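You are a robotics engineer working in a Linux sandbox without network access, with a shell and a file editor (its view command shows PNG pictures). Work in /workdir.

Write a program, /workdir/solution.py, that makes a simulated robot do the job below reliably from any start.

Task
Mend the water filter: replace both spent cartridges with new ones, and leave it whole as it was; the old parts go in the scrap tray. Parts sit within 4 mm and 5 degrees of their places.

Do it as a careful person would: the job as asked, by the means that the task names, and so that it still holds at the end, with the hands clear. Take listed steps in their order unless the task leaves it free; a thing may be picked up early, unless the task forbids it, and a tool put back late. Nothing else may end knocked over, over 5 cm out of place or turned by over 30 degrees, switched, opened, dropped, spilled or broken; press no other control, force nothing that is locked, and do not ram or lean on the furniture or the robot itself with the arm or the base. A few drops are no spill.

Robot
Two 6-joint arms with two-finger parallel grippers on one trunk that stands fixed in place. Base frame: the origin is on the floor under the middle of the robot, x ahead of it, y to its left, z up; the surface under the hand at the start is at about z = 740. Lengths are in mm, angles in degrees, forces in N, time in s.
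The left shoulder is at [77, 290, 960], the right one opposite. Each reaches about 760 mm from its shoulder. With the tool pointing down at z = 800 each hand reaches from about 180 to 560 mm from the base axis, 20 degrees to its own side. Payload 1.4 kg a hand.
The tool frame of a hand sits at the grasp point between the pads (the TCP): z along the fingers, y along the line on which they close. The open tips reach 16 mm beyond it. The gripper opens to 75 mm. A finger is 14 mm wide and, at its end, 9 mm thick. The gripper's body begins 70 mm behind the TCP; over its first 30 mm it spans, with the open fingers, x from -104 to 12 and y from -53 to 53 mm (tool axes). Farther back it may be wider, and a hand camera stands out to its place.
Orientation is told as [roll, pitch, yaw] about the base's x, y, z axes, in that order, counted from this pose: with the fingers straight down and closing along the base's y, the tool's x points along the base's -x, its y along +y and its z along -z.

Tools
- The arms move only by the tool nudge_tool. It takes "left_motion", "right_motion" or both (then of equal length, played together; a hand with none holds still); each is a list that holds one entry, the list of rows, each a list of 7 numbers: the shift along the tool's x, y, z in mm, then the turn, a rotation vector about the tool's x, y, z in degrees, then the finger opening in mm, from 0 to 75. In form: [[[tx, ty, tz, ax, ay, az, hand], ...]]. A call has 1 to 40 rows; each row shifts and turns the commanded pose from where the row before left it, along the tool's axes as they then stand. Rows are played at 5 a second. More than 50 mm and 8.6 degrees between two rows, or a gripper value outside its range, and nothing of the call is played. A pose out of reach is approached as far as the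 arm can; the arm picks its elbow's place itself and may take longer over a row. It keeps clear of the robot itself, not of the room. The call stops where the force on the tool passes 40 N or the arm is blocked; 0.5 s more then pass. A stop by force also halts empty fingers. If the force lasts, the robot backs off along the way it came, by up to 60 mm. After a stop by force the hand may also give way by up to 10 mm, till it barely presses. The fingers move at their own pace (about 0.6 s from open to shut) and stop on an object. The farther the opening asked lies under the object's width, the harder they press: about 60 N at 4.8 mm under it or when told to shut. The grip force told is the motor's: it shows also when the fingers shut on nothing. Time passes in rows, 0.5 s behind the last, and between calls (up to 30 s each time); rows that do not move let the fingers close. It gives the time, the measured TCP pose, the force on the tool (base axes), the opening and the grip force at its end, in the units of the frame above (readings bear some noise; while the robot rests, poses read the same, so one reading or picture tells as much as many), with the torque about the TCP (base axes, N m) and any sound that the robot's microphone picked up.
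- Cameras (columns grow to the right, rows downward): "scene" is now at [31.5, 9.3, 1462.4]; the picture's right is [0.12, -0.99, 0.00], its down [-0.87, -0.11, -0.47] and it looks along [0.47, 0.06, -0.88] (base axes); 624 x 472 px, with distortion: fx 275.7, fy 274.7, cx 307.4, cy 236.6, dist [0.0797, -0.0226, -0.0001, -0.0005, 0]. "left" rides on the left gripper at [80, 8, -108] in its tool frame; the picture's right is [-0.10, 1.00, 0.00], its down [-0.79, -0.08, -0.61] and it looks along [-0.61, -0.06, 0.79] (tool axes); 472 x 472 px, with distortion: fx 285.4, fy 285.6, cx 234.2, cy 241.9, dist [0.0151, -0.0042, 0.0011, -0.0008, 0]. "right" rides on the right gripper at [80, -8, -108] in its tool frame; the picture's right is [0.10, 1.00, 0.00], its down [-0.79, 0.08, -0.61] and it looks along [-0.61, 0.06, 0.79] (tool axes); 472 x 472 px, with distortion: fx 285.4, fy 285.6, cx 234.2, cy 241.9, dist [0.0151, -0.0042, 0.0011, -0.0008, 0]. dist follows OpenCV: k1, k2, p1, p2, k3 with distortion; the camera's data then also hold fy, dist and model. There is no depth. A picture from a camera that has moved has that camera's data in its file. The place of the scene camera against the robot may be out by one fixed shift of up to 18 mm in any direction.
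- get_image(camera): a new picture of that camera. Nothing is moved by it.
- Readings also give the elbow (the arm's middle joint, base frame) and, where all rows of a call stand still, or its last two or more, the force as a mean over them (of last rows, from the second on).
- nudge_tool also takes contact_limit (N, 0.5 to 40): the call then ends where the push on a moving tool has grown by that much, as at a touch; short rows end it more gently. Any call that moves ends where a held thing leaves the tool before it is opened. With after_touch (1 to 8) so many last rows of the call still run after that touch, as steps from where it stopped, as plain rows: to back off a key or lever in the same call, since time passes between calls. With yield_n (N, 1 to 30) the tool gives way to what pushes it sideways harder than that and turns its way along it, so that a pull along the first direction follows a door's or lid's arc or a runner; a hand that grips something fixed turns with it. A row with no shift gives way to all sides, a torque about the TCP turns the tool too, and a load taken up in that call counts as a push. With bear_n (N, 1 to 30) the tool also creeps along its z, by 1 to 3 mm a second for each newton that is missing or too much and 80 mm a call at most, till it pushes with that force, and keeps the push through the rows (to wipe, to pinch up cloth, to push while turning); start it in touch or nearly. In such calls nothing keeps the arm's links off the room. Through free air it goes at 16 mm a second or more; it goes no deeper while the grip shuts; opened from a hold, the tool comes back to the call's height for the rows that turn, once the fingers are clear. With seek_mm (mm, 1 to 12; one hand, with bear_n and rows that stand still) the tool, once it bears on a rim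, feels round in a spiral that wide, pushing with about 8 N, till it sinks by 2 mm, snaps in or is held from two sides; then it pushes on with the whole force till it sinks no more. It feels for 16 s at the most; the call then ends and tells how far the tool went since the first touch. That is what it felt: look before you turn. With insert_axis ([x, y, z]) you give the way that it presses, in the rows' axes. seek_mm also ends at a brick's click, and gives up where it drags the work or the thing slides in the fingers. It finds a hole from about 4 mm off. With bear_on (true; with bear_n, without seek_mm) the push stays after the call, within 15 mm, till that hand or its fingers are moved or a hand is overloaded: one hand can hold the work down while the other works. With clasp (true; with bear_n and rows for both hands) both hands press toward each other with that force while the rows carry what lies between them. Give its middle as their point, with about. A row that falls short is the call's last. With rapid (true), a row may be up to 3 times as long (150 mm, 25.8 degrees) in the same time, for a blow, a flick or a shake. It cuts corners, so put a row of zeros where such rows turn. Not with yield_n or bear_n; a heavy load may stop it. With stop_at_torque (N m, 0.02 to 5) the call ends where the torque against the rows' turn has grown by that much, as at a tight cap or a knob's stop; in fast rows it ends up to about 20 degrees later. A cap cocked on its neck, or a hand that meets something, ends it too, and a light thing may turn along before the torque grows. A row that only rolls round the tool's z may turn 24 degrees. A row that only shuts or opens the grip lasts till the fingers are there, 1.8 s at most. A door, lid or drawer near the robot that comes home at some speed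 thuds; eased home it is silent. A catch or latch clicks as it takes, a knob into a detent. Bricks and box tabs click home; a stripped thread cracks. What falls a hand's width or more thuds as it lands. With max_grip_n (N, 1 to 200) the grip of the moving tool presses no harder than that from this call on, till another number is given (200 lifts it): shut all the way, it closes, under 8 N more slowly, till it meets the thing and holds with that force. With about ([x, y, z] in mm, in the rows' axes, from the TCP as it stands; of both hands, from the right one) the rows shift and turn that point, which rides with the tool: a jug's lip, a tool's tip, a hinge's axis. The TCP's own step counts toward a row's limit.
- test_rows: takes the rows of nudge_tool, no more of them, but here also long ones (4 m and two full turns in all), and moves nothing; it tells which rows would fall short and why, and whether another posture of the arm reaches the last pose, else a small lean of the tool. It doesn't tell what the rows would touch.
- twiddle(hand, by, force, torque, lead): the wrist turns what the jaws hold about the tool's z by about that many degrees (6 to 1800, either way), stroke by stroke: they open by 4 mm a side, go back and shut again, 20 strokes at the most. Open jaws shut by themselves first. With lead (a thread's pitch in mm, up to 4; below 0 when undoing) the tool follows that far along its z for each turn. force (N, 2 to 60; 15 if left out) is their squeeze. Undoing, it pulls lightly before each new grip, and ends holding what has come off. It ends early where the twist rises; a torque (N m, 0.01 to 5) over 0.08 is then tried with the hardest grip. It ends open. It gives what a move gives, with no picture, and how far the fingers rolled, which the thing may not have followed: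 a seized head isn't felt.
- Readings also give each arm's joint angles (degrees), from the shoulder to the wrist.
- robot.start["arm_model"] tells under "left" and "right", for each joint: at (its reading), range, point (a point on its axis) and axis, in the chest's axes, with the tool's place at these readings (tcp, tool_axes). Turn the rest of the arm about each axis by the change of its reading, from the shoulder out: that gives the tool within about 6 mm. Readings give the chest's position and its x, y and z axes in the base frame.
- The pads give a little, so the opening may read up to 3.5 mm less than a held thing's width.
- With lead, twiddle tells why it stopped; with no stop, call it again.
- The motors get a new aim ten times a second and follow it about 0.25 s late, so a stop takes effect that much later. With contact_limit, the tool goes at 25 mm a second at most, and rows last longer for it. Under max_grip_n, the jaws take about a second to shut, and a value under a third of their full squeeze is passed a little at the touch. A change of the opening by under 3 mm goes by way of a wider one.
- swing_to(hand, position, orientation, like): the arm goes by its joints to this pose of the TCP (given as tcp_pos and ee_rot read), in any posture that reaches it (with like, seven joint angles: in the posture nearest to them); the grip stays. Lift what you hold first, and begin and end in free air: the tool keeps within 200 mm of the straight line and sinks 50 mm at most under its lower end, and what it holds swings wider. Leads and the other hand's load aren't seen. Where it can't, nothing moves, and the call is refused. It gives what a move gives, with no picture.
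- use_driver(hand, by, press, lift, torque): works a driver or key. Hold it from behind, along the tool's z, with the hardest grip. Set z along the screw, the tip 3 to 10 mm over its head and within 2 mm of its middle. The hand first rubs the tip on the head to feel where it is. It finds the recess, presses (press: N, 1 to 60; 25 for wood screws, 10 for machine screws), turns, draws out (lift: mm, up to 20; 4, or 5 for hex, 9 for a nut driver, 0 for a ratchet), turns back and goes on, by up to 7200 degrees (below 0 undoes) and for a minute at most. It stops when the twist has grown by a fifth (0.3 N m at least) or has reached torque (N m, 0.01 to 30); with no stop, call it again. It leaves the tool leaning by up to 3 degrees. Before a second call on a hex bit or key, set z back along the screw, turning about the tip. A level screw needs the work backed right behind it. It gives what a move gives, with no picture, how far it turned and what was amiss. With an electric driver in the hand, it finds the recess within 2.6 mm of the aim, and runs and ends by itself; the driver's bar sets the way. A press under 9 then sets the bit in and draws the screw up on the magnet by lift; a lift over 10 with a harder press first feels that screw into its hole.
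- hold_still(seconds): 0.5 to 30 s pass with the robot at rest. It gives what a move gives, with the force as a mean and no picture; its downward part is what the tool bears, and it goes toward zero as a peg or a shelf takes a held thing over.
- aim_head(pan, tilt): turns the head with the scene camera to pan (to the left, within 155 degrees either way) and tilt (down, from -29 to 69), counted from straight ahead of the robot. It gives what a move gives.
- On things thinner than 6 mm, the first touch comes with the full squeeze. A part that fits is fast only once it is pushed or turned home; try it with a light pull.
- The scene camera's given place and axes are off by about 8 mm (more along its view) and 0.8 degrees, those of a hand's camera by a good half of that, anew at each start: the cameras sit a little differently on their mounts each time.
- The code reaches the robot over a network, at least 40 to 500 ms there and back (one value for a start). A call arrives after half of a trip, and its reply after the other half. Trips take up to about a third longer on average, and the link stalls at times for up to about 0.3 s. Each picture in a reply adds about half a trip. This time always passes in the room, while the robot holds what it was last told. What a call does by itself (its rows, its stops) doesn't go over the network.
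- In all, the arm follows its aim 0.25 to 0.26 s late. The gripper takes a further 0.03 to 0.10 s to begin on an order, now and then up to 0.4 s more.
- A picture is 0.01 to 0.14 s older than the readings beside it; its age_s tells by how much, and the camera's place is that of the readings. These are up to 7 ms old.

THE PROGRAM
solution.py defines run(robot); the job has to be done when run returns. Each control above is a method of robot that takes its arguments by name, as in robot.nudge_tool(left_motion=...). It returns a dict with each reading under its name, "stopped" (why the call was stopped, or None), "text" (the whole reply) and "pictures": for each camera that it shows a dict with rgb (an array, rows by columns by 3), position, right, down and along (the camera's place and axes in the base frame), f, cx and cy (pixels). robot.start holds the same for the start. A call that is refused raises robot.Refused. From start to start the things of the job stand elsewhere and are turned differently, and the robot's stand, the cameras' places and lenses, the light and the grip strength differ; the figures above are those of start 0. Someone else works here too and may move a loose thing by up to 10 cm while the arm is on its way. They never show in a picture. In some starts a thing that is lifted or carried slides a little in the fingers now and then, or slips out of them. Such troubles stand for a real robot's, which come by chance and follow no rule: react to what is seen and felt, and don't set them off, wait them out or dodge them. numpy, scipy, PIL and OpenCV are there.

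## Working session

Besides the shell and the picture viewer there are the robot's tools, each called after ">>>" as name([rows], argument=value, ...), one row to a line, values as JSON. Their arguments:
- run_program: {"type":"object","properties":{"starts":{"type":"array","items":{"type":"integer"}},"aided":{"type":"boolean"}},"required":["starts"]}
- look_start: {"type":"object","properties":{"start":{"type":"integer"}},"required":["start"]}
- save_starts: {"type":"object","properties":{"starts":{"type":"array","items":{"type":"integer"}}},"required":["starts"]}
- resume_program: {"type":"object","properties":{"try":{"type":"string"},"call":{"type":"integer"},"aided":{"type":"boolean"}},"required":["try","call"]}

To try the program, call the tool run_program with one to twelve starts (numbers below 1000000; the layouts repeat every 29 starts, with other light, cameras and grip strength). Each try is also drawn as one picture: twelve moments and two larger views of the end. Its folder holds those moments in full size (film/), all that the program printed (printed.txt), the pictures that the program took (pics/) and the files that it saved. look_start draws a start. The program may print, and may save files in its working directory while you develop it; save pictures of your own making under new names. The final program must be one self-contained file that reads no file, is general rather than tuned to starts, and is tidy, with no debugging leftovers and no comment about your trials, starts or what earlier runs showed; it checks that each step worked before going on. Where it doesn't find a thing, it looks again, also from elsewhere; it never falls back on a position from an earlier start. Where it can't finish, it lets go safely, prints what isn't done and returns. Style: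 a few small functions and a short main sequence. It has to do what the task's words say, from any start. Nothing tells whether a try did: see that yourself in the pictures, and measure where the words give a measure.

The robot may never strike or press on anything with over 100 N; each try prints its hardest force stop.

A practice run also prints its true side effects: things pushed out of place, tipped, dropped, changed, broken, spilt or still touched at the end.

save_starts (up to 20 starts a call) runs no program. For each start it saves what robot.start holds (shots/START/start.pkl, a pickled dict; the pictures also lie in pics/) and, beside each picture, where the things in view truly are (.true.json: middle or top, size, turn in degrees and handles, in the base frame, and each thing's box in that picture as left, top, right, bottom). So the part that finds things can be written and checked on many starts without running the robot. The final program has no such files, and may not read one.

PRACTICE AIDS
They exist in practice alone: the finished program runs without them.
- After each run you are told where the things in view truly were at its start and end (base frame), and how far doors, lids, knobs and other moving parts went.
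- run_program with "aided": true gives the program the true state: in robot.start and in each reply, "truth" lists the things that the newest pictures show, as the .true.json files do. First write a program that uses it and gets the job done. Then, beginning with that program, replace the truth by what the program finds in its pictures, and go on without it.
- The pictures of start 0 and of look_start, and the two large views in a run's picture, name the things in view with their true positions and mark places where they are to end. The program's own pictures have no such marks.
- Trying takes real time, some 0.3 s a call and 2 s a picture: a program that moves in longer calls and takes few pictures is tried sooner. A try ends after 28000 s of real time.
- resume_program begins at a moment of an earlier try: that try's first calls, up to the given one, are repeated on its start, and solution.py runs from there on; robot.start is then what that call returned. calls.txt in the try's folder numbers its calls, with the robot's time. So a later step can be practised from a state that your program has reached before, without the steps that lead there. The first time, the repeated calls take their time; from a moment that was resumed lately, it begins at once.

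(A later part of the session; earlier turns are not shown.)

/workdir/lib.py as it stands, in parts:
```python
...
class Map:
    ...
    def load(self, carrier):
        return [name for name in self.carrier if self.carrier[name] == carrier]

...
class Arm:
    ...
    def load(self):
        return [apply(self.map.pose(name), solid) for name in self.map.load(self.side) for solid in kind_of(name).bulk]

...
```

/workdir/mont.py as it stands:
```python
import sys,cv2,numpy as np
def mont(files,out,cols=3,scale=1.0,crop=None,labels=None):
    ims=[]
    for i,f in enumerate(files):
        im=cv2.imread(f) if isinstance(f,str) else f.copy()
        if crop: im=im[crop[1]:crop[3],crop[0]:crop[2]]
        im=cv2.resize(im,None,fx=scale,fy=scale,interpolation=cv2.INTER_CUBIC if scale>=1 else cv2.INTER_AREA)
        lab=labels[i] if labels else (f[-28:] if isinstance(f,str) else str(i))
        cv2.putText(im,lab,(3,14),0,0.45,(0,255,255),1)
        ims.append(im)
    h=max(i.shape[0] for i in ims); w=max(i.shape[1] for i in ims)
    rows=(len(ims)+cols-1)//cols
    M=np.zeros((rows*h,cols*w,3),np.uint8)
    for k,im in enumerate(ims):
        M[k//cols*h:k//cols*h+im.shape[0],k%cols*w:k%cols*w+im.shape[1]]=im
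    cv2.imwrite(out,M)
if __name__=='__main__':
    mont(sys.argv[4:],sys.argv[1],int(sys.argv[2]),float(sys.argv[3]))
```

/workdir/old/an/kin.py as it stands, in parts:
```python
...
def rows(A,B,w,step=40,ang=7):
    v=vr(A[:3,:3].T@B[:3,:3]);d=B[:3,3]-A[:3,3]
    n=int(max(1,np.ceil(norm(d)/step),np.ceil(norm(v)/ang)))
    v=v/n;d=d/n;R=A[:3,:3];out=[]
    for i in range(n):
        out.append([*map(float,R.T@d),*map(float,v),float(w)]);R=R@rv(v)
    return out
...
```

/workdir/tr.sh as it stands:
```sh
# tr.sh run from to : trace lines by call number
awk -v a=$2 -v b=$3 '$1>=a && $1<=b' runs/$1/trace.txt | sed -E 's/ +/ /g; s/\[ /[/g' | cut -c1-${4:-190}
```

```bash
cd /workdir && sh tr.sh 017_start0 52 62; echo ...; sh tr.sh 017_start0 120 243
```

```text
 52 127 !! None pop 
 52 127 =move (390,-54,886 t25 h76) r miss [1.9 0.9 -0.8] [0.2 -0.3 -0.1] F[2 1 -1] w43.0
 53 129 =move (390,-54,916 t25 h76) r miss [0.3 -0.2 -4.1] [-0.2 0.3 0.1] F[2 0 -2] w43.0
 54 129 =look right fir sp1[in hand [-1.3 0.4 -9.9] l0] fr1 ERR 
 56 140 =travel (419,-249,854 t37 h90) r miss [-1. -0.9 -1.6] [0.3 -0.8 0.1] F[-4 0 0] w43.0
 57 142 =move (419,-249,854 t37 h90) r miss [-0.9 -0.3 -1.1] [0.2 -0.6 0.1] F[0 0 -1] w43.0
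 57 142 =settle r miss [-0.9 -0.3 -1.1] [0.2 -0.6 0.1] F[0 0 -1] w43.0
 58 142 =look right sp1(3,-2,1|1)[in hand [-1.3 0.4 -9.9] l61] let(-1,2,0|0) DOUBT {'tray'} ERR leaflet(5,-2,-0|-1)
 58 142 TROUBLE tray is not where it was
 58 142 recover 
 59 145 =jaws 0 F[0 0 -2] w43.0
 59 145 scrap spent 1
 60 149 =travel (250,-420,1040 t10 h-30) r miss [0.6 2.7 1.6] [0. -0.3 0.1] F[0 2 -1] w43.0
 61 155 =travel (322,-128,994 t25 h-59) l miss [-5.2 0.4 -0.9] [0.7 0.3 0.4] F[-5 6 -3] w75.1
 62 155 =look left try(7,-10,-0|0) hod let(-2,0,-0|0) ERR hood(-1,-5,1|-1) leaflet(5,0,-0|-1)
...
120 275 =move (389,-48,934 t36 h-57) l miss [0.1 -0.6 0.2] [0. -0.3 0.2] F[-1 2 -2] w42.6
120 275 =settle l miss [0.1 -0.6 0.2] [0. -0.3 0.2] F[-1 2 -2] w42.6
121 275 =look left try fir(-0,-2,-0|0) hod let fr1(0,3,-1|0)[in hand [-1.7 -0.3 8.6] l1] ERR tray(-1,-6,-0|-0) hood(-3,-7,2|-0) leaflet(3,-3,1|-1)
122 278 =move (389,-50,914 t36 h-57) l miss [0.2 1.2 -0. ] [0.1 -0. 0. ] F[-1 2 -2] w42.6
122 278 =settle l miss [0.2 1.2 -0. ] [0.1 -0. 0. ] F[-1 2 -2] w42.6
123 278 =look left try fir hod let fr1[in hand [-1.5 -0.3 8.5] l0] ERR tray(-1,-5,-0|-0) hood(-3,-7,1|-0)
124 281 =move (389,-51,901 t36 h-57) l miss [1.1 0.9 1.1] [-0.2 -0.2 0.1] F[-2 2 -1] w42.6
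127 285 =settle l miss [0.8 0.6 -0.5] [-0.1 -0. 0.1] F[-2 2 -2] w42.6
128 285 =look left try fir let fr1[in hand [-1.5 -0.3 8.5] l0] ERR tray(-1,-5,-0|-0)
129 288 =move (389,-51,901 t36 h-57) l miss [0.7 0.2 -0.4] [-0. 0. 0.2] F[-4 3 -1] w42.6
131 291 =settle l miss [0.5 0. -0.1] [-0.1 -0.1 0.1] F[0 1 -2] w42.6
132 293 =move (389,-51,887 t36 h-57) l miss [1.6 -0.6 4.5] [-0.1 -0.2 0.1] F[0 0 0] w42.6
133 294 =push 5 z889.0 F[-1 0 2] w42.6
134 296 =push 9 z883.8 F[1 -2 6] w42.6
135 297 =push 13 z880.9 F[-1 0 10] w42.6
136 298 !! None snap 
136 298 =push 17 z876.7 F[0 -1 17] w42.6
137 300 =push 0 z879.3 F[-2 2 -2] w42.6
137 300 release fresh 1 at [392. -51.6 870.7] lean 1
138 302 =jaws 56 F[-3 3 0] w56.6
139 304 =move (369,-15,937 t34 h-57) l miss [1.7 -2.7 1.1] [-0.3 -0.5 0. ] F[-1 1 -2] w56.6
140 304 =look left try fir(1,1,-0|0) let fr1(-1,-1,0|1) ERR tray(-2,-6,-0|-0) leaflet(2,-3,1|-0)
140 304 mount fresh 1 [array([2.2, 1. ]), array([76., 1.])]
140 304 install fresh 2
140 304 pick fresh 2
140 304 grasp left fresh 2 (368,281,767 t5 h141) grip (4,0,-48 t95 h180)
141 308 =jaws 62 F[1 -1 1] w61.7
142 311 =travel (373,277,847 t5 h141) l miss [-0.2 -0.4 -0.8] [0. -0. -0.3] F[-1 0 0] w61.7
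143 312 =move (373,277,847 t5 h141) l miss [0.2 -0.4 -0.9] [0. -0.1 -0.2] F[0 0 0] w61.7
143 312 =settle l miss [0.2 -0.4 -0.9] [0. -0.1 -0.2] F[0 0 0] w61.7
144 312 =look left hor fr2 ERR 
145 315 =move (370,280,802 t3 h142) l miss [1. -0.7 -0.8] [-0.3 0. -0. ] F[-2 0 0] w61.7
145 315 =settle l miss [1. -0.7 -0.8] [-0.3 0. -0. ] F[-2 0 0] w61.7
146 315 =look left hor fr2 ERR 
147 318 =move (369,281,768 t4 h141) l miss [0.4 -1.6 -2.2] [0.1 -0.1 0. ] F[-1 0 0] w61.7
154 327 =settle l miss [1. -0.9 -0.4] [-0. -0.2 -0.1] F[1 0 -1] w61.7
155 329 =jaws 0 F[1 0 0] w42.3
156 331 =move (370,280,792 t4 h141) l miss [0.8 -0.3 1. ] [0. -0.1 0. ] F[0 -1 -1] w42.3
157 333 =move (370,280,822 t4 h141) l miss [0.9 -0. 0.4] [-0.1 -0.2 0. ] F[0 0 -2] w42.3
158 333 =look left fr2(-1,1,1|1)[in hand [4. -0.3 -49.6] l90] ERR 
158 333 hand_over fresh 2
159 342 =travel (420,80,1050 t50 h-60) l miss [0.6 2.3 -1.9] [-0.1 -0.6 0.4] F[-1 1 -2] w42.3
160 342 =look left try fir let hor fr2(-0,2,-1|1)[in hand [3.8 -0.2 -49.4] l71] ERR tray(-2,-5,-0|-0)
160 342 grasp right fresh 2 (398,52,1056 t82 h43) grip (-2,0,-10 t15 h0)
161 345 =jaws 62 F[-1 0 0] w61.9
162 350 =travel (340,-2,1068 t82 h43) r miss [-1.1 -1.1 4.4] [-0.3 -0.1 0.1] F[-1 -1 1] w61.9
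163 351 =move (340,-2,1068 t82 h43) r miss [0.4 0.2 -1.5] [0.1 0.2 0. ] F[2 0 0] w61.9
163 351 =settle r miss [0.4 0.2 -1.5] [0.1 0.2 0. ] F[2 0 0] w61.9
164 351 =look right fr2[in hand [1.5 -1. -49.3] l71] ERR 
165 354 =move (372,29,1062 t82 h44) r miss [-1.5 -0.1 -6.1] [0.4 0.9 -0.1] F[-1 -1 -1] w61.9
170 361 =settle r miss [-1.4 -0.4 0.3] [-0.1 0.1 -0.1] F[-1 -1 -1] w61.9
171 361 =look right fr2(1,-1,-1|0)[in hand [3.6 -0.1 -49.2] l71] ERR 
172 364 =move (399,51,1057 t82 h43) r miss [-0.8 -0. -1.6] [0.1 0.2 0.1] F[-1 0 -2] w61.9
173 365 =settle r miss [-0.6 -0.2 -1.5] [-0. 0.2 0.1] F[-1 0 -1] w61.9
174 367 =jaws 0 F[-1 0 0] w43.0
175 368 =jaws 62 F[1 0 0] w62.4
176 370 =move (390,136,1100 t50 h-59) l miss [0.7 0.7 2. ] [0.4 -0.8 0.3] F[0 -1 0] w62.4
177 370 =look right fr2[in hand [-2.8 -0.4 -10. ] l71] ERR 
178 375 =travel (250,420,1040 t10 h30) l miss [0.7 -0.4 1.8] [0.1 -0.5 -0.3] F[0 -1 0] w62.4
179 379 =travel (407,18,916 t15 h32) r miss [2. 0.5 4.6] [-0.2 -0.8 0.2] F[0 -1 0] w43.0
180 381 =move (407,18,916 t15 h32) r miss [2.5 0.5 5. ] [-0.3 -0.8 0.3] F[-4 -5 0] w43.0
181 382 =settle r miss [1.3 -0.1 3.7] [-0.2 -0.5 0.2] F[-4 -4 0] w43.0
182 382 =look right fir let hor fr2(2,0,-1|0)[in hand [-3. -0.1 -10.4] l1] ERR 
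183 385 =move (406,18,896 t15 h33) r miss [-0.1 -0.4 -6.3] [-0.2 0.6 0.3] F[-1 0 0] w43.0
185 388 =settle r miss [-0.3 -0. -3.3] [-0.2 0.4 0.3] F[0 1 0] w43.0
186 388 =look right fir let hor fr2[in hand [-3.1 -0.1 -10.6] l1] ERR 
187 390 =move (406,17,883 t15 h33) r miss [0.4 1.2 -0.9] [-0.1 0.1 0.2] F[2 3 0] w43.0
188 391 =settle r miss [-0.2 0.1 -1. ] [-0.1 0.2 0.3] F[1 1 -1] w43.0
189 391 =look right fir let hor fr2[in hand [-3.2 0. -10.7] l0] ERR 
190 393 =move (406,17,883 t15 h34) r miss [0.6 0.6 -0.3] [-0.1 -0.2 0.1] F[0 0 1] w43.0
193 397 =settle r miss [0.1 0.3 0.3] [-0.1 -0.1 0.1] F[-1 0 0] w43.0
194 400 =move (406,17,869 t15 h34) r miss [1.6 1.7 6.1] [-0.3 -0.8 0.1] F[2 2 1] w43.0
195 401 =push 5 z868.4 F[-1 0 1] w43.0
196 402 =push 9 z862.8 F[0 0 5] w43.0
197 404 =push 13 z860.0 F[0 0 11] w43.0
198 405 !! None snap 
198 405 =push 17 z855.2 F[0 1 15] w43.0
199 407 =push 0 z858.0 F[-2 -2 0] w43.0
199 407 release fresh 2 at [409.2 19.2 868.7] lean 0
200 408 =jaws 56 F[0 0 0] w55.8
201 410 =move (391,8,926 t15 h33) r miss [0.8 0.8 1.3] [-0.2 -0.4 -0.3] F[0 0 -1] w55.8
202 410 =look right fir let hor fr2 ERR 
202 410 mount fresh 2 [array([4.1, 0.4])]
202 410 TROUBLE fresh 2 does not sit right
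202 410 recover 
202 410 install fresh 2
202 410 pick fresh 2
203 418 =travel (250,-420,1040 t10 h-30) r miss [-0.4 2.2 4. ] [-0.2 -0.9 -0. ] F[0 0 -1] w55.8
203 418 grasp left fresh 2 (409,21,858 t45 h-43) grip (-1,0,-10 t45 h0)
204 419 =jaws 62 F[-1 0 0] w62.4
205 424 =travel (368,60,914 t45 h-43) l miss [-0.7 0.6 0.5] [-0.3 0.2 -0.4] F[-1 0 0] w62.4
206 425 =move (368,60,914 t45 h-43) l miss [1.2 -0.3 2.1] [-0.4 -0.4 -0.4] F[-1 0 -1] w62.4
206 425 =settle l miss [1.2 -0.3 2.1] [-0.4 -0.4 -0.4] F[-1 0 -1] w62.4
207 425 =look left hod let fr2 ERR hood(-3,-5,2|-0)
208 427 =move (391,38,883 t45 h-44) l miss [-0. 1.7 -0.9] [-0.2 0.3 -0.3] F[-1 1 0] w62.4
211 431 =settle l miss [0. 1.7 -0.7] [-0.2 0.2 -0.3] F[-1 1 0] w62.4
212 431 =look left let fr2 ERR 
213 434 =move (409,20,859 t45 h-43) l miss [-0.6 1.8 -0.8] [0. 0.2 -0. ] F[-2 1 -1] w62.4
215 437 =settle l miss [0.8 -0.3 1.6] [-0. -0.2 0.1] F[0 1 0] w62.4
216 439 =jaws 0 F[-1 0 0] w42.8
217 441 !! None pop 
217 441 =move (410,20,886 t45 h-43) l miss [2.3 -2.1 7.1] [-0.2 -1.4 0. ] F[0 1 0] w42.8
218 442 =move (410,20,916 t45 h-43) l miss [-0.3 0.2 0.5] [-0.1 -0.4 -0. ] F[-1 0 -2] w42.8
219 442 =look left fir(0,2,0|0) let fr2(0,-1,-2|0)[in hand [-1.9 -0.3 -8.5] l0] ERR leaflet(2,-3,1|-0)
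220 445 =travel (406,22,918 t45 h-43) l miss [1.8 -0.6 3.8] [-0.1 -0.7 -0. ] F[0 1 -1] w42.8
221 447 =move (406,22,918 t45 h-43) l miss [0.3 -0. 0. ] [-0. 0.1 -0. ] F[-1 1 -1] w42.8
221 447 =settle l miss [0.3 -0. 0. ] [-0. 0.1 -0. ] F[-1 1 -1] w42.8
222 447 =look left fir let fr2[in hand [-2.2 -0.4 -8.2] l1] ERR leaflet(3,-3,1|-0)
223 449 =move (406,22,898 t46 h-43) l miss [-1.7 2.2 -3. ] [-0. 0.7 -0.2] F[1 1 -1] w42.8
224 451 =settle l miss [0.2 0.7 -1.4] [-0. 0. -0.1] F[2 0 0] w42.8
225 451 =look left fir hod let fr2[in hand [-2.3 -0.3 -8.1] l1] ERR hood(-3,-7,1|-0) leaflet(3,-3,1|-0)
226 453 =move (406,22,885 t46 h-43) l miss [-0.6 1.3 -2.9] [-0. 0.6 -0.2] F[0 0 -2] w42.8
227 455 =settle l miss [0.1 1. -0.9] [-0.1 0.2 -0.2] F[0 -2 0] w42.8
228 455 =look left fir hod let fr2[in hand [-2.3 -0.3 -8.1] l1] ERR hood(-3,-7,1|-0) leaflet(3,-3,1|-0)
229 457 =move (406,22,885 t46 h-43) l miss [1.5 0. 2.6] [-0.2 -0.4 -0.3] F[1 -1 0] w42.8
236 467 =settle l miss [-0.3 0.5 -0.8] [-0.1 0.1 -0. ] F[0 0 -1] w42.8
237 469 =move (406,22,871 t46 h-43) l miss [0.7 0.4 1.1] [-0.1 -0.2 -0. ] F[0 -1 0] w42.8
238 470 =push 5 z871.4 F[1 0 3] w42.8
239 472 =push 9 z869.6 F[1 -1 6] w42.8
240 474 !! stopped in row 4 (left hand): the arm was blocked; the commanded pose is now the measured one None 
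240 474 TROUBLE the left arm was stopped
240 474 recover 
241 475 =jaws 0 F[0 1 0] w42.8
242 477 =move (408,22,905 t46 h-43) l miss [-0.4 -0.1 4. ] [-0. -0.4 0.1] F[-1 0 0] w42.8
242 477 install fresh 2
243 477 =look left fir let fr2[in hand [-2.3 -0.5 -8.2] l1] DOUBT {'hood'} ERR leaflet(3,-4,1|-0)
```

```bash
cd /workdir && grep -h "=push\|blocked\|snap" runs/017_start22/trace.txt runs/017_start0/trace.txt runs/017_start9/trace.txt | sed -E 's/ +/ /g' | cut -c1-70 | awk '{printf "%s | ", $0; if (NR%3==0) print ""}'; echo; cat > r2.py <<'E'
import pickle,sys,numpy as np
from lib import *
np.set_printoptions(precision=1,suppress=True,linewidth=200)
L=pickle.load(open('runs/017_start0/log.pkl','rb'))
print(L[240][2]['text'][:900])
for k in (135,136,197,198,238,239,240,267,289,313):
    n,kw,r=L[k];rows=np.array(list(kw.values())[0][0]);print(k,r['stopped'] and 'B',len(rows),rows[0,:6],rows[1,:6])
E
python3 r2.py
```

```text
144 286 =push 5 z866.9 F[ 4 -2 4] w42.6 | 145 287 =push 9 z863.2 F[ 3 -1 7] w42.6 | 146 289 !! None snap  | 
146 289 =push 13 z856.1 F[ 0 1 10] w42.6 | 147 290 =push 0 z860.5 F[0 0 2] w42.6 | 177 341 =push 5 z825.0 F[1 0 3] w42.3 | 
178 343 =push 9 z820.0 F[ 2 -2 6] w42.3 | 179 344 =push 13 z815.3 F[ 2 -2 10] w42.3 | 180 346 !! stopped in row 4 (left hand): the arm was blocked; the comm | 
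204 380 =push 5 z824.4 F[ 1 -2 4] w42.3 | 205 381 =push 9 z819.3 F[ 1 -2 7] w42.3 | 206 383 =push 13 z815.8 F[ 3 -3 11] w42.3 | 
207 385 !! stopped in row 4 (left hand): the arm was blocked; the comm | 234 436 =push 5 z823.7 F[ 3 -1 4] w42.3 | 235 438 =push 9 z821.1 F[ 4 -2 5] w42.3 | 
236 439 !! stopped in row 4 (left hand): the arm was blocked; the comm | 260 474 =push 5 z824.3 F[ 1 -1 4] w42.3 | 261 476 =push 9 z820.8 F[ 4 -3 7] w42.3 | 
262 477 =push 13 z815.7 F[ 3 -2 10] w42.3 | 263 479 !! stopped in row 4 (left hand): the arm was blocked; the comm | 133 294 =push 5 z889.0 F[-1 0 2] w42.6 | 
134 296 =push 9 z883.8 F[ 1 -2 6] w42.6 | 135 297 =push 13 z880.9 F[-1 0 10] w42.6 | 136 298 !! None snap  | 
136 298 =push 17 z876.7 F[ 0 -1 17] w42.6 | 137 300 =push 0 z879.3 F[-2 2 -2] w42.6 | 195 401 =push 5 z868.4 F[-1 0 1] w43.0 | 
196 402 =push 9 z862.8 F[0 0 5] w43.0 | 197 404 =push 13 z860.0 F[ 0 0 11] w43.0 | 198 405 !! None snap  | 
198 405 =push 17 z855.2 F[ 0 1 15] w43.0 | 199 407 =push 0 z858.0 F[-2 -2 0] w43.0 | 238 470 =push 5 z871.4 F[1 0 3] w42.8 | 
239 472 =push 9 z869.6 F[ 1 -1 6] w42.8 | 240 474 !! stopped in row 4 (left hand): the arm was blocked; the comm | 265 509 =push 5 z871.1 F[ 1 -2 4] w42.8 | 
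266 510 =push 9 z869.4 F[ 0 -2 7] w42.8 | 267 512 !! stopped in row 4 (left hand): the arm was blocked; the comm | 287 541 =push 5 z871.6 F[ 3 -2 3] w42.8 | 
288 543 =push 9 z870.5 F[ 1 -1 6] w42.8 | 289 544 !! stopped in row 4 (left hand): the arm was blocked; the comm | 310 574 =push 5 z870.7 F[ 0 -1 3] w42.8 | 
311 576 =push 9 z865.6 F[ 3 -3 5] w42.8 | 312 577 =push 13 z861.8 F[ 2 -2 10] w42.8 | 313 579 !! stopped in row 4 (left hand): the arm was blocked; the comm | 
126 267 =push 5 z868.6 F[ 2 -1 4] w43.0 | 127 269 =push 9 z865.2 F[ 1 -1 7] w43.0 | 128 270 !! None snap  | 
128 270 =push 13 z858.8 F[ 1 0 11] w43.0 | 129 272 =push 0 z861.2 F[0 0 2] w43.0 | 164 327 =push 5 z867.9 F[ 1 -1 2] w42.9 | 
165 328 =push 9 z863.9 F[0 0 5] w42.9 | 166 330 =push 13 z861.0 F[ 0 0 10] w42.9 | 167 331 !! None snap  | 
167 331 =push 17 z856.2 F[-2 1 14] w42.9 | 168 333 =push 0 z859.5 F[-2 2 1] w42.9 | 
time_s: 473.8
left_tcp_pos: [405.2, 25.4, 855.4]
left_ee_rot: [2.2, -41.8, -46.3]
left_wrist_force: [0.7, -0.2, -0.2]
left_mean force: [2.42, -2.16, 7.17]
left_torque: [-0.06, -0.06, -0.01]
left_width: 42.8
left_finger_force: 60.6
left_joint angles: [37.8, 19.4, 0.0, 119.6, -0.7, 86.5, -6.3]
left_elbow: [143.0, 234.6, 1210.4]
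right_tcp_pos: [242.0, -422.8, 1044.3]
right_ee_rot: [-3.2, -11.3, -26.8]
right_wrist_force: [1.0, -1.1, -0.6]
right_mean force: [-0.33, 0.26, 0.08]
right_torque: [0.01, -0.03, 0.0]
right_width: 55.8
right_finger_force: 0.1
right_joint angles: [-31.4, -10.5, 0.0, 98.5, 80.6, 92.3, -4.5]
right_elbow: [35.9, -284.3, 1219.9]
left joints allow a turn about the tool's z of: [110.0, -130.0]
chest position: [-0.1, -0.1, 960.0]
chest axes: [[1.0, 0.0, 0.0], [0.0, 1.0, 0.0], [0.0, 0.0, 1.0]]
head pan, tilt: [6.9, 61.8]
stops so far: 1
stopped in row 4 (left hand): the arm wa
135 None 4 [22.6 -3.1 12.1  0.8  4.4 -0.5] [0. 0. 0. 0. 0. 0.]
136 None 4 [21.3 -2.9 10.   0.7  4.3 -0.4] [0. 0. 0. 0. 0. 0.]
197 None 4 [12.4 -0.9 16.1  0.6  2.8 -0.1] [ 0. -0.  0.  0.  0.  0.]
198 None 4 [12.4 -0.9 13.1  0.4  2.7 -0.3] [-0.  0.  0.  0.  0.  0.]
238 None 4 [41.3 -3.   2.6  0.7  7.6 -0.8] [ 0. -0.  0.  0.  0.  0.]
239 None 4 [28.1 -2.   2.7  0.4  5.4 -0.2] [-0.  0. -0.  0.  0.  0.]
240 B 4 [27.5 -2.1  3.9  0.4  5.1 -0.3] [0. 0. 0. 0. 0. 0.]
267 B 4 [27.2 -2.5  4.   0.5  5.2 -0.2] [0. 0. 0. 0. 0. 0.]
289 B 4 [26.9 -2.6  3.4  0.4  5.2 -0.2] [ 0. -0.  0.  0.  0.  0.]
313 B 4 [27.8 -2.3  4.9  0.4  5.2 -0.3] [0. 0. 0. 0. 0. 0.]
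```

```bash
cd /workdir && grep -n "TROUBLE\|!!\|install\|mount\|grasp" runs/017_start22/trace.txt | sed -E 's/ +/ /g' | cut -c1-160 | head -60
```

```text
20: 16 51 grasp right hood (493,85,908 t60 h2) grip (-0,-6,138 t60 h90)
49: 42 102 grasp right spent 1 (501,49,859 t55 h-13) grip (-1,0,-11 t55 h0)
62: 62 140 !! None pop 
79: 77 164 grasp right spent 2 (497,123,859 t55 h32) grip (-1,0,-11 t55 h0)
92: 99 206 !! None pop 
107:110 226 install fresh 1
110:111 233 grasp left fresh 1 (427,242,830 t35 h-0) grip (-2,0,-10 t35 h0)
140:146 289 !! None snap 
147:150 294 mount fresh 1 [array([1.4, 0.7]), array([74.7, 0.7])]
148:150 294 install fresh 2
150:150 294 grasp left fresh 2 (589,332,781 t17 h5) grip (-4,0,-50 t65 h0)
181:180 346 !! stopped in row 4 (left hand): the arm was blocked; the commanded pose is now the measured one snap 
182:180 346 TROUBLE the left arm was stopped
185:182 349 !! None pop 
187:182 349 install fresh 2
205:207 385 !! stopped in row 4 (left hand): the arm was blocked; the commanded pose is now the measured one None 
206:207 385 TROUBLE the left arm was stopped
210:209 388 install fresh 2
216:213 392 TROUBLE filter is not where it was
219:214 395 install fresh 2
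240:236 439 !! stopped in row 4 (left hand): the arm was blocked; the commanded pose is now the measured one None 
241:236 439 TROUBLE the left arm was stopped
245:238 443 install fresh 2
263:263 479 !! stopped in row 4 (left hand): the arm was blocked; the commanded pose is now the measured one snap 
264:263 479 TROUBLE the left arm was stopped
268:265 482 !! None pop 
279:283 514 TROUBLE something is under fresh 2
```

```bash
cd /workdir && python3 mont.py v/a.png 3 1.0 runs/017_start0/ov/{189,202,207,212,222,228}.jpg && python3 -c "
from PIL import Image;print(Image.open('v/a.png').size)"; cat off.py | head -60
```

```text
(1416, 944)
"""offline helpers"""
import sys;sys.path.insert(0,'/workdir')
from lib import *
import lib,pickle,lay,time
from mont import mont
np.set_printoptions(precision=1,suppress=True,linewidth=200)
class Fake:
    def __init__(s,start): s.start=start;s.pics=dict(start['pictures'])
    def get_image(s,camera): return {'pictures':s.pics}
_pic=Sight.picture
def picture(s,camera):
    s.view=_pic(s,camera);return s.view
Sight.picture=picture
_vi=View.__init__
def vi(s,camera,p): _vi(s,camera,p);s.rgb=p['rgb']
View.__init__=vi
def draw(view,im,pose,looks,others,scale):
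    sp,n,col,so=outline(view,pose,layered(view,pose,looks,others,view.hidden))
    if not len(sp): return
    px=view.project(apply(pose,sp));off,w=edges(view,px,n,col,2)
    for q,o,ww in zip(px,off,w): cv2.circle(im,tuple(((q+.5)*scale*16-8).astype(int)),14,(0,255,0) if ww>.3 and abs(o)<1 else (0,0,255),-1,cv2.LINE_AA,4)
def overlay(S,scale=1.5,bulk=False):
    view=S.view;m=S.map
    im=view.rgb[...,::-1].copy();cs=cv2.findContours(view.hidden,cv2.RETR_LIST,cv2.CHAIN_APPROX_NONE)[0];cv2.drawContours(im,cs,-1,(255,0,255),1)
    im=cv2.resize(im,None,fx=scale,fy=scale,interpolation=cv2.INTER_CUBIC);eye=inv(m.eye(view))
    for n in m.carrier:
        if m.carrier[n]!='filter': draw(view,im,eye@m.place(n),S.looks(n),S.others(view,n),scale)
        if bulk:
            for b in kind_of(n).bulk:
                p=apply(eye@m.place(n),b)
                if p[:,2].min()>15: cv2.polylines(im,[cv2.convexHull((view.project(p)*scale).astype(np.int32))],True,(255,255,0),1)
    return im
TN={'tray':'scrap tray','filter':'water filter','leaflet':'filter leaflet','holder':'cartridge holder','hood':'filter hood','fresh':'fresh cartridge','spent':'spent cartridge'}
MID={'tray':(0,0,15),'filter':(20.8,-4.3,88),'leaflet':(0,0,133),'holder':(0,0,11),'hood':(0,0,69.5),'fresh':(0,0,-46),'spent':(0,0,-46)}
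def errors(m,T):
    out={}
    for n in m.carrier:
        k=n.split()[0];c=apply(m.place(n),MID[k]);ts=[t for t in T if t['name']==TN[k]]
        if ts: t=min(ts,key=lambda t:norm(c-t['centre']));out[n]=(c-t['centre'],lean(m.place(n))-(t.get('tilt')or 0) if k in('fresh','spent') else (bearing(m.place(n)[:3,0])-t['yaw']+90)%180-90)
    return out
def fmt(E): return ' '.join('%s(%.0f,%.0f,%.0f|%.0f)'%(n.replace(' ',''),*e,a) for n,(e,a) in E.items())
```

View /workdir/v/a.png

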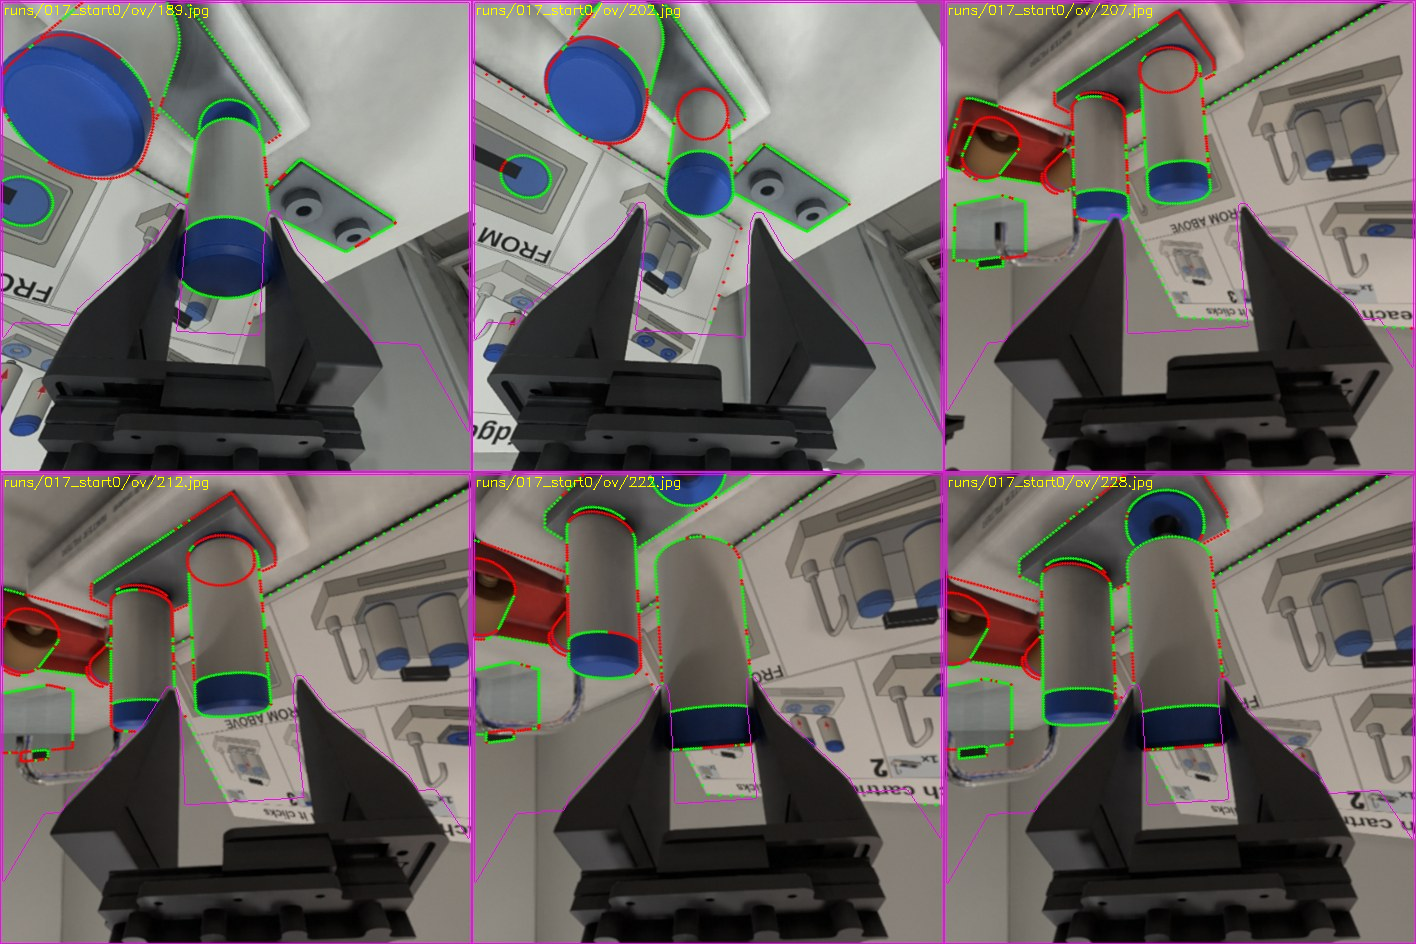

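```bash
cd /workdir && cat > r2.py <<'E'
import pickle,sys,numpy as np
from lib import *
np.set_printoptions(precision=1,suppress=True,linewidth=200)
L=pickle.load(open('runs/%s/log.pkl'%sys.argv[1],'rb'))
for k in map(int,sys.argv[2:]):
    n,kw,r=L[k];T=r.get('truth',[])
    print(k,n,[(t['name'][:5],t['centre'],t.get('tilt'),t.get('yaw')) for t in T if t['name'] in('water filter','fresh cartridge')])
E
python3 r2.py 017_start0 189 193 194 195 196 197 198 202 228 236 237 238 239 240 243 264 265 266 309 310 311 312 | cut -c1-220
```

```text
189 get_image [('water', [383.0, -38.0, 828.0], 0, -104.0), ('fresh', [383.0, -56.0, 825.0], 1, -80.0), ('fresh', [400.0, 17.0, 847.0], 1, -140.0)]
193 nudge_tool [('water', [383.0, -38.0, 828.0], 0, -104.0), ('fresh', [383.0, -56.0, 825.0], 1, -80.0), ('fresh', [401.0, 17.0, 849.0], 1, -140.0)]
194 nudge_tool [('water', [383.0, -38.0, 828.0], 0, -104.0), ('fresh', [383.0, -56.0, 825.0], 1, -80.0), ('fresh', [402.0, 19.0, 841.0], 2, -140.0)]
195 nudge_tool [('water', [383.0, -38.0, 828.0], 0, -104.0), ('fresh', [383.0, -56.0, 825.0], 1, -80.0), ('fresh', [400.0, 17.0, 836.0], 1, -140.0)]
196 nudge_tool [('water', [383.0, -38.0, 828.0], 0, -104.0), ('fresh', [383.0, -56.0, 825.0], 1, -80.0), ('fresh', [401.0, 17.0, 831.0], 1, -140.0)]
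197 nudge_tool [('water', [383.0, -38.0, 828.0], 0, -104.0), ('fresh', [383.0, -56.0, 825.0], 1, -80.0), ('fresh', [401.0, 17.0, 829.0], 1, -140.0)]
198 nudge_tool [('water', [383.0, -38.0, 828.0], 0, -104.0), ('fresh', [383.0, -56.0, 825.0], 1, -80.0), ('fresh', [401.0, 17.0, 825.0], 1, -140.0)]
202 get_image [('water', [383.0, -38.0, 828.0], 0, -104.0), ('fresh', [383.0, -56.0, 825.0], 1, -80.0), ('fresh', [401.0, 17.0, 825.0], 0, -140.0)]
228 get_image [('water', [383.0, -38.0, 828.0], 0, -104.0), ('fresh', [383.0, -56.0, 825.0], 1, -80.0), ('fresh', [398.0, 20.0, 848.0], 1, -140.0)]
236 nudge_tool [('water', [383.0, -38.0, 828.0], 0, -104.0), ('fresh', [383.0, -56.0, 825.0], 1, -80.0), ('fresh', [398.0, 20.0, 848.0], 1, -140.0)]
237 nudge_tool [('water', [383.0, -38.0, 828.0], 0, -104.0), ('fresh', [383.0, -56.0, 825.0], 1, -80.0), ('fresh', [399.0, 19.0, 836.0], 1, -140.0)]
238 nudge_tool [('water', [383.0, -38.0, 828.0], 0, -104.0), ('fresh', [383.0, -56.0, 825.0], 1, -80.0), ('fresh', [399.0, 19.0, 836.0], 1, -140.0)]
239 nudge_tool [('water', [383.0, -38.0, 828.0], 0, -104.0), ('fresh', [383.0, -56.0, 825.0], 1, -80.0), ('fresh', [400.0, 18.0, 835.0], 1, -140.0)]
240 nudge_tool [('water', [383.0, -38.0, 828.0], 0, -104.0), ('fresh', [383.0, -56.0, 825.0], 1, -80.0), ('fresh', [400.0, 18.0, 830.0], 1, -140.0)]
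243 get_image [('water', [383.0, -38.0, 828.0], 0, -104.0), ('fresh', [383.0, -56.0, 825.0], 1, -80.0), ('fresh', [400.0, 17.0, 874.0], 1, -140.0)]
264 nudge_tool [('water', [383.0, -38.0, 828.0], 0, -104.0), ('fresh', [383.0, -55.0, 825.0], 1, -80.0), ('fresh', [399.0, 19.0, 836.0], 1, -140.0)]
265 nudge_tool [('water', [383.0, -38.0, 828.0], 0, -104.0), ('fresh', [383.0, -55.0, 825.0], 1, -80.0), ('fresh', [399.0, 19.0, 836.0], 2, -140.0)]
266 nudge_tool [('water', [383.0, -38.0, 828.0], 0, -104.0), ('fresh', [383.0, -55.0, 825.0], 1, -80.0), ('fresh', [400.0, 18.0, 835.0], 2, -140.0)]
309 nudge_tool [('water', [383.0, -38.0, 828.0], 0, -104.0), ('fresh', [383.0, -55.0, 825.0], 1, -80.0), ('fresh', [400.0, 18.0, 836.0], 1, -141.0)]
310 nudge_tool [('water', [383.0, -38.0, 828.0], 0, -104.0), ('fresh', [383.0, -55.0, 825.0], 1, -80.0), ('fresh', [400.0, 18.0, 836.0], 1, -141.0)]
311 nudge_tool [('water', [383.0, -38.0, 828.0], 0, -104.0), ('fresh', [383.0, -55.0, 825.0], 1, -80.0), ('fresh', [400.0, 17.0, 831.0], 1, -141.0)]
312 nudge_tool [('water', [383.0, -38.0, 828.0], 0, -104.0), ('fresh', [383.0, -55.0, 825.0], 1, -80.0), ('fresh', [400.0, 17.0, 829.0], 1, -141.0)]
```

```bash
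cd /workdir && sh tr.sh 017_start22 150 182 170 | grep -v "=move\|=settle"; sh tr.sh 017_start22 207 216 170 | grep -v "=settle";  sh tr.sh 017_start22 263 304 170| grep -v "=settle"; python3 r2.py 017_start22 176 177 179 180 182 203 204 207 209 233 234 235 236 238| cut -c1-220
```

```text
150 294 =look left try fir sp1 hod let fr1 ERR hood(4,-6,1|1)
150 294 mount fresh 1 [array([1.4, 0.7]), array([74.7, 0.7])]
150 294 install fresh 2
150 294 pick fresh 2
150 294 grasp left fresh 2 (589,332,781 t17 h5) grip (-4,0,-50 t65 h0)
151 297 =jaws 62 F[0 -1 0] w61.5
152 300 =travel (565,330,857 t17 h5) l miss [1.2 2.2 -0.7] [0. -0.2 0. ] F[-6 0 -1] w61.5
154 302 =look left let hor fr2 ERR 
156 304 =look left hor fr2 ERR 
158 309 =jaws 0 F[-7 0 0] w42.3
161 313 =look left hor fr2(0,-2,1|1)[in hand [-3.9 1.6 -51.5] l49] ERR 
162 320 =travel (491,127,873 t66 h-55) l miss [1. 0.2 -2.8] [-0.2 0.5 -0.3] F[1 0 -2] w42.3
164 321 =look left fir sp1 hod let fr2[in hand [-3.7 1.9 -52.1] l1] ERR hood(3,-7,1|1)
168 326 =look left fir hod let fr2[in hand [-4.2 2.1 -52. ] l0] ERR hood(3,-7,1|1)
171 331 =look left fir hod let fr2(-1,0,-1|1)[in hand [-4.4 2.2 -50.8] l1] ERR hood(4,-8,1|1)
177 341 =push 5 z825.0 F[1 0 3] w42.3
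178 343 =push 9 z820.0 F[2 -2 6] w42.3
179 344 =push 13 z815.3 F[2 -2 10] w42.3
180 346 !! stopped in row 4 (left hand): the arm was blocked; the commanded pose is now the measured one snap 
180 346 TROUBLE the left arm was stopped
180 346 recover 
181 347 =jaws 0 F[-1 1 2] w42.3
182 349 !! None pop 
182 349 install fresh 2
207 385 !! stopped in row 4 (left hand): the arm was blocked; the commanded pose is now the measured one None 
207 385 TROUBLE the left arm was stopped
207 385 recover 
208 386 =jaws 0 F[0 0 2] w42.3
209 388 =move (488,128,858 t61 h-55) l miss [1.7 -3.1 6.8] [-0.5 -0.4 1.1] F[1 0 1] w42.3
209 388 install fresh 2
210 388 =look left try sp1 hod let fr2[in hand [-2.1 2. -51.1] l1] ERR tray(-8,-4,-0|1) spent1(-9,-4,0|0) hood(-5,-8,1|1) leaflet(-7,-2,2|0) fresh2(-10,3,-2|-2)
211 390 =travel (488,129,873 t61 h-55) l miss [1.2 -0. 1.8] [-0.2 -0.4 0.7] F[-1 0 0] w42.3
212 392 =move (488,129,873 t61 h-55) l miss [0.3 -0.5 -0.8] [-0.1 -0.1 0.3] F[-1 0 -2] w42.3
213 392 =look left try sp1 hod let fr2[in hand [-2.4 2.1 -51.1] l1] ERR tray(-8,-4,-0|1) spent1(-9,-4,-0|0) hood(-5,-8,1|1) leaflet(-7,-2,2|0) fresh2(-10,2,-1|-2)
213 392 TROUBLE filter is not where it was
213 392 recover 
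214 395 =jaws 0 F[0 0 -1] w42.3
214 395 install fresh 2
215 400 =travel (250,420,1040 t10 h30) l miss [0.8 -5. 5.9] [-0.9 -1.3 0.5] F[-2 -1 -1] w42.3
216 405 =travel (403,10,992 t25 h42) r miss [-0.7 3.8 2.3] [-0.3 -0.1 -0.4] F[0 0 -1] w55.7
263 479 !! stopped in row 4 (left hand): the arm was blocked; the commanded pose is now the measured one snap 
263 479 TROUBLE the left arm was stopped
263 479 let_go 
263 479 recover 
264 480 =jaws 0 F[0 0 3] w42.3
265 482 !! None pop 
265 482 =move (474,129,858 t61 h-50) l miss [1.4 -0.8 6.5] [-0.5 -0.7 0.9] F[-2 1 0] w42.3
266 482 =look left fir sp1 hod let fr2[in hand [-1.1 1.8 -51.4] l1] ERR spent1(-2,-4,-0|0) hood(2,-9,1|1) fresh2(-3,3,-1|-2)
267 491 =travel (321,-358,844 t60 h-61) l miss [-7.7 -2.3 -2.6] [0.7 0.3 -0.7] F[-2 2 -2] w42.3
268 493 =move (321,-358,844 t60 h-61) l miss [1.3 -3.8 8.6] [0.4 -1.2 -1.1] F[2 -7 -1] w42.3
273 498 =look left hod fr2(-2,-1,-2|0)[in hand [-1.3 1.6 -51.4] l1] ERR hood(1,-7,1|2) fresh2(-3,-0,2|-4)
274 501 =move (321,-358,804 t60 h-61) l miss [-0.5 1. -5.5] [0.2 0.8 -0.1] F[-3 9 -2] w42.3
282 511 =look left fr2[in hand [-1.7 1.6 -51.4] l1] ERR fresh2(-3,0,2|-3)
283 514 =move (321,-358,785 t60 h-61) l miss [1.3 -3.9 11.2] [0.1 -1.1 -0.4] F[-4 10 0] w42.3
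283 514 TROUBLE something is under fresh 2
283 514 recover 
284 516 =jaws 0 F[-3 11 -1] w42.3
285 517 =move (322,-362,816 t61 h-62) l miss [0.5 0.9 -5.9] [-0.2 0.9 0.1] F[3 -10 -2] w42.3
285 517 let_go 
285 517 recover 
286 519 =jaws 0 F[2 -10 -3] w42.3
287 519 =look left hod fr2(-1,-1,-1|0)[in hand [-1.9 1.5 -51.5] l0] ERR hood(1,-7,1|2) fresh2(-3,-1,1|-5)
288 522 =travel (320,-358,844 t60 h-61) l miss [0.6 -2.1 4.9] [0.2 -0.3 -0.3] F[3 -9 -1] w42.3
289 524 =move (320,-358,844 t60 h-61) l miss [0.2 0.9 -2.1] [0.1 0.5 -0.2] F[0 1 -2] w42.3
290 524 =look left hod fr2[in hand [-2. 1.3 -51.4] l1] ERR hood(1,-6,1|2) fresh2(-3,-0,1|-4)
291 527 =move (320,-358,804 t60 h-61) l miss [-1.4 1.1 3.6] [0.3 -0.1 -0.2] F[0 -1 -1] w42.3
298 535 =look left fr2[in hand [-2.4 1.4 -51.4] l0] ERR fresh2(-3,-0,2|-5)
299 538 =move (320,-357,785 t60 h-62) l miss [1.1 -2.3 6.9] [0.1 -0.6 -0.4] F[2 -8 -2] w42.3
299 538 release fresh 2 at [321.1 -361.7 843.4] lean 1
300 540 =jaws 56 F[1 -4 -1] w56.5
301 542 =move (291,-305,826 t60 h-61) l miss [-0.1 -1.1 4.5] [0.1 -0.1 -0.6] F[1 -3 -1] w56.5
302 542 =look left hod fr2(-2,2,-2|0) ERR hood(1,-6,1|2) fresh2(-4,-3,1|1)
303 552 =travel (250,420,1040 t10 h30) l miss [-3.4 -3.6 6.3] [-1.3 -1. 0.9] F[-2 -1 0] w56.5
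176 nudge_tool [('water', [502.0, 61.0, 828.0], 0, -86.0), ('fresh', [503.0, 119.0, 835.0], 1, -10.0), ('fresh', [508.0, 46.0, 825.0], 1, 7.0)]
177 nudge_tool [('water', [502.0, 61.0, 828.0], 0, -86.0), ('fresh', [503.0, 119.0, 834.0], 1, -10.0), ('fresh', [508.0, 46.0, 825.0], 1, 7.0)]
179 nudge_tool [('water', [502.0, 61.0, 828.0], 0, -86.0), ('fresh', [503.0, 118.0, 829.0], 2, -10.0), ('fresh', [508.0, 46.0, 825.0], 1, 7.0)]
180 nudge_tool [('water', [502.0, 61.0, 828.0], 0, -86.0), ('fresh', [503.0, 118.0, 825.0], 2, -10.0), ('fresh', [508.0, 46.0, 825.0], 1, 7.0)]
182 nudge_tool [('water', [499.0, 62.0, 828.0], 0, -84.0), ('fresh', [505.0, 117.0, 865.0], 3, -10.0), ('fresh', [506.0, 46.0, 825.0], 1, 8.0)]
203 nudge_tool [('water', [499.0, 62.0, 828.0], 0, -84.0), ('fresh', [500.0, 117.0, 834.0], 4, -10.0), ('fresh', [506.0, 46.0, 825.0], 1, 8.0)]
204 nudge_tool [('water', [499.0, 62.0, 828.0], 0, -84.0), ('fresh', [499.0, 117.0, 834.0], 4, -10.0), ('fresh', [506.0, 46.0, 825.0], 1, 8.0)]
207 nudge_tool [('water', [499.0, 62.0, 828.0], 0, -84.0), ('fresh', [500.0, 117.0, 826.0], 4, -10.0), ('fresh', [506.0, 46.0, 825.0], 1, 8.0)]
209 nudge_tool [('water', [490.0, 63.0, 828.0], 0, -79.0), ('fresh', [500.0, 113.0, 872.0], 3, -10.0), ('fresh', [498.0, 48.0, 825.0], 1, 14.0)]
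233 nudge_tool [('water', [490.0, 63.0, 828.0], 0, -79.0), ('fresh', [485.0, 119.0, 833.0], 3, -4.0), ('fresh', [498.0, 48.0, 825.0], 1, 14.0)]
234 nudge_tool [('water', [490.0, 63.0, 828.0], 0, -79.0), ('fresh', [485.0, 119.0, 833.0], 3, -4.0), ('fresh', [498.0, 48.0, 825.0], 1, 14.0)]
235 nudge_tool [('water', [490.0, 63.0, 828.0], 0, -79.0), ('fresh', [485.0, 118.0, 832.0], 4, -4.0), ('fresh', [498.0, 48.0, 825.0], 1, 14.0)]
236 nudge_tool [('water', [490.0, 63.0, 828.0], 0, -79.0), ('fresh', [485.0, 118.0, 830.0], 4, -4.0), ('fresh', [498.0, 48.0, 825.0], 1, 14.0)]
238 nudge_tool [('water', [490.0, 63.0, 828.0], 0, -79.0), ('fresh', [489.0, 117.0, 877.0], 3, -4.0), ('fresh', [498.0, 48.0, 825.0], 1, 14.0)]
```

```bash
cd /workdir && grep -n "try" runs/017_start0/trace.txt | head -8 | sed -E 's/ +/ /g' | cut -c1-200; python3 mont.py v/a.png 3 0.8 runs/017_start0/ov/{016,058,062}.jpg 2>&1 | tail -1; ls runs/017_start0/ov | head -20 | tr '\n' ' '
```

```text
6: 5 11 =look scene tryNEW(408,-242,740 l0) firNEW(415,-19,740 l0) letNEW(635,-47,740 l0) horNEW(468,182,740 l0) fr1NEW(348,193,840 l0) fr2NEW(351,312,763 l90) ERR holder(7,3,0|-1) fresh1(5,4,-0|0) fr
10: 9 33 =look left try(8,-3,0|0) fir(7,-3,0|0) let(7,-1,-0|0) hor(6,-5,-0|0) ERR leaflet(7,-8,-0|-1) holder(5,-0,-0|-1)
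17: 16 55 =look right try(-16,13,-0|0) ERR tray(-15,10,-0|90)
75: 62 155 =look left try(7,-10,-0|0) hod let(-2,0,-0|0) ERR hood(-1,-5,1|-1) leaflet(5,0,-0|-1)
76: 63 155 =look right try(-0,-2,-0|0) sp1[in hand [ -2.2 -0.1 -10.2] l15] let ERR leaflet(5,0,-0|-1)
81: 67 168 =look right try sp1[in hand [ -2.4 -0.3 -10. ] l59] let ERR leaflet(5,0,-0|-1)
84: 70 172 =look right try sp1[in hand [ -2. -0.3 -10.2] l60] let ERR leaflet(5,-0,-0|-1)
89: 74 179 =look right try sp1(-2,4,-38|28) let ERR tray(1,-4,-0|-1) leaflet(5,-0,-0|-1)
005.jpg 007.jpg 009.jpg 012.jpg 014.jpg 016.jpg 020.jpg 022.jpg 027.jpg 030.jpg 036.jpg 040.jpg 044.jpg 046.jpg 054.jpg 058.jpg 062.jpg 063.jpg 067.jpg 070.jpg 
```

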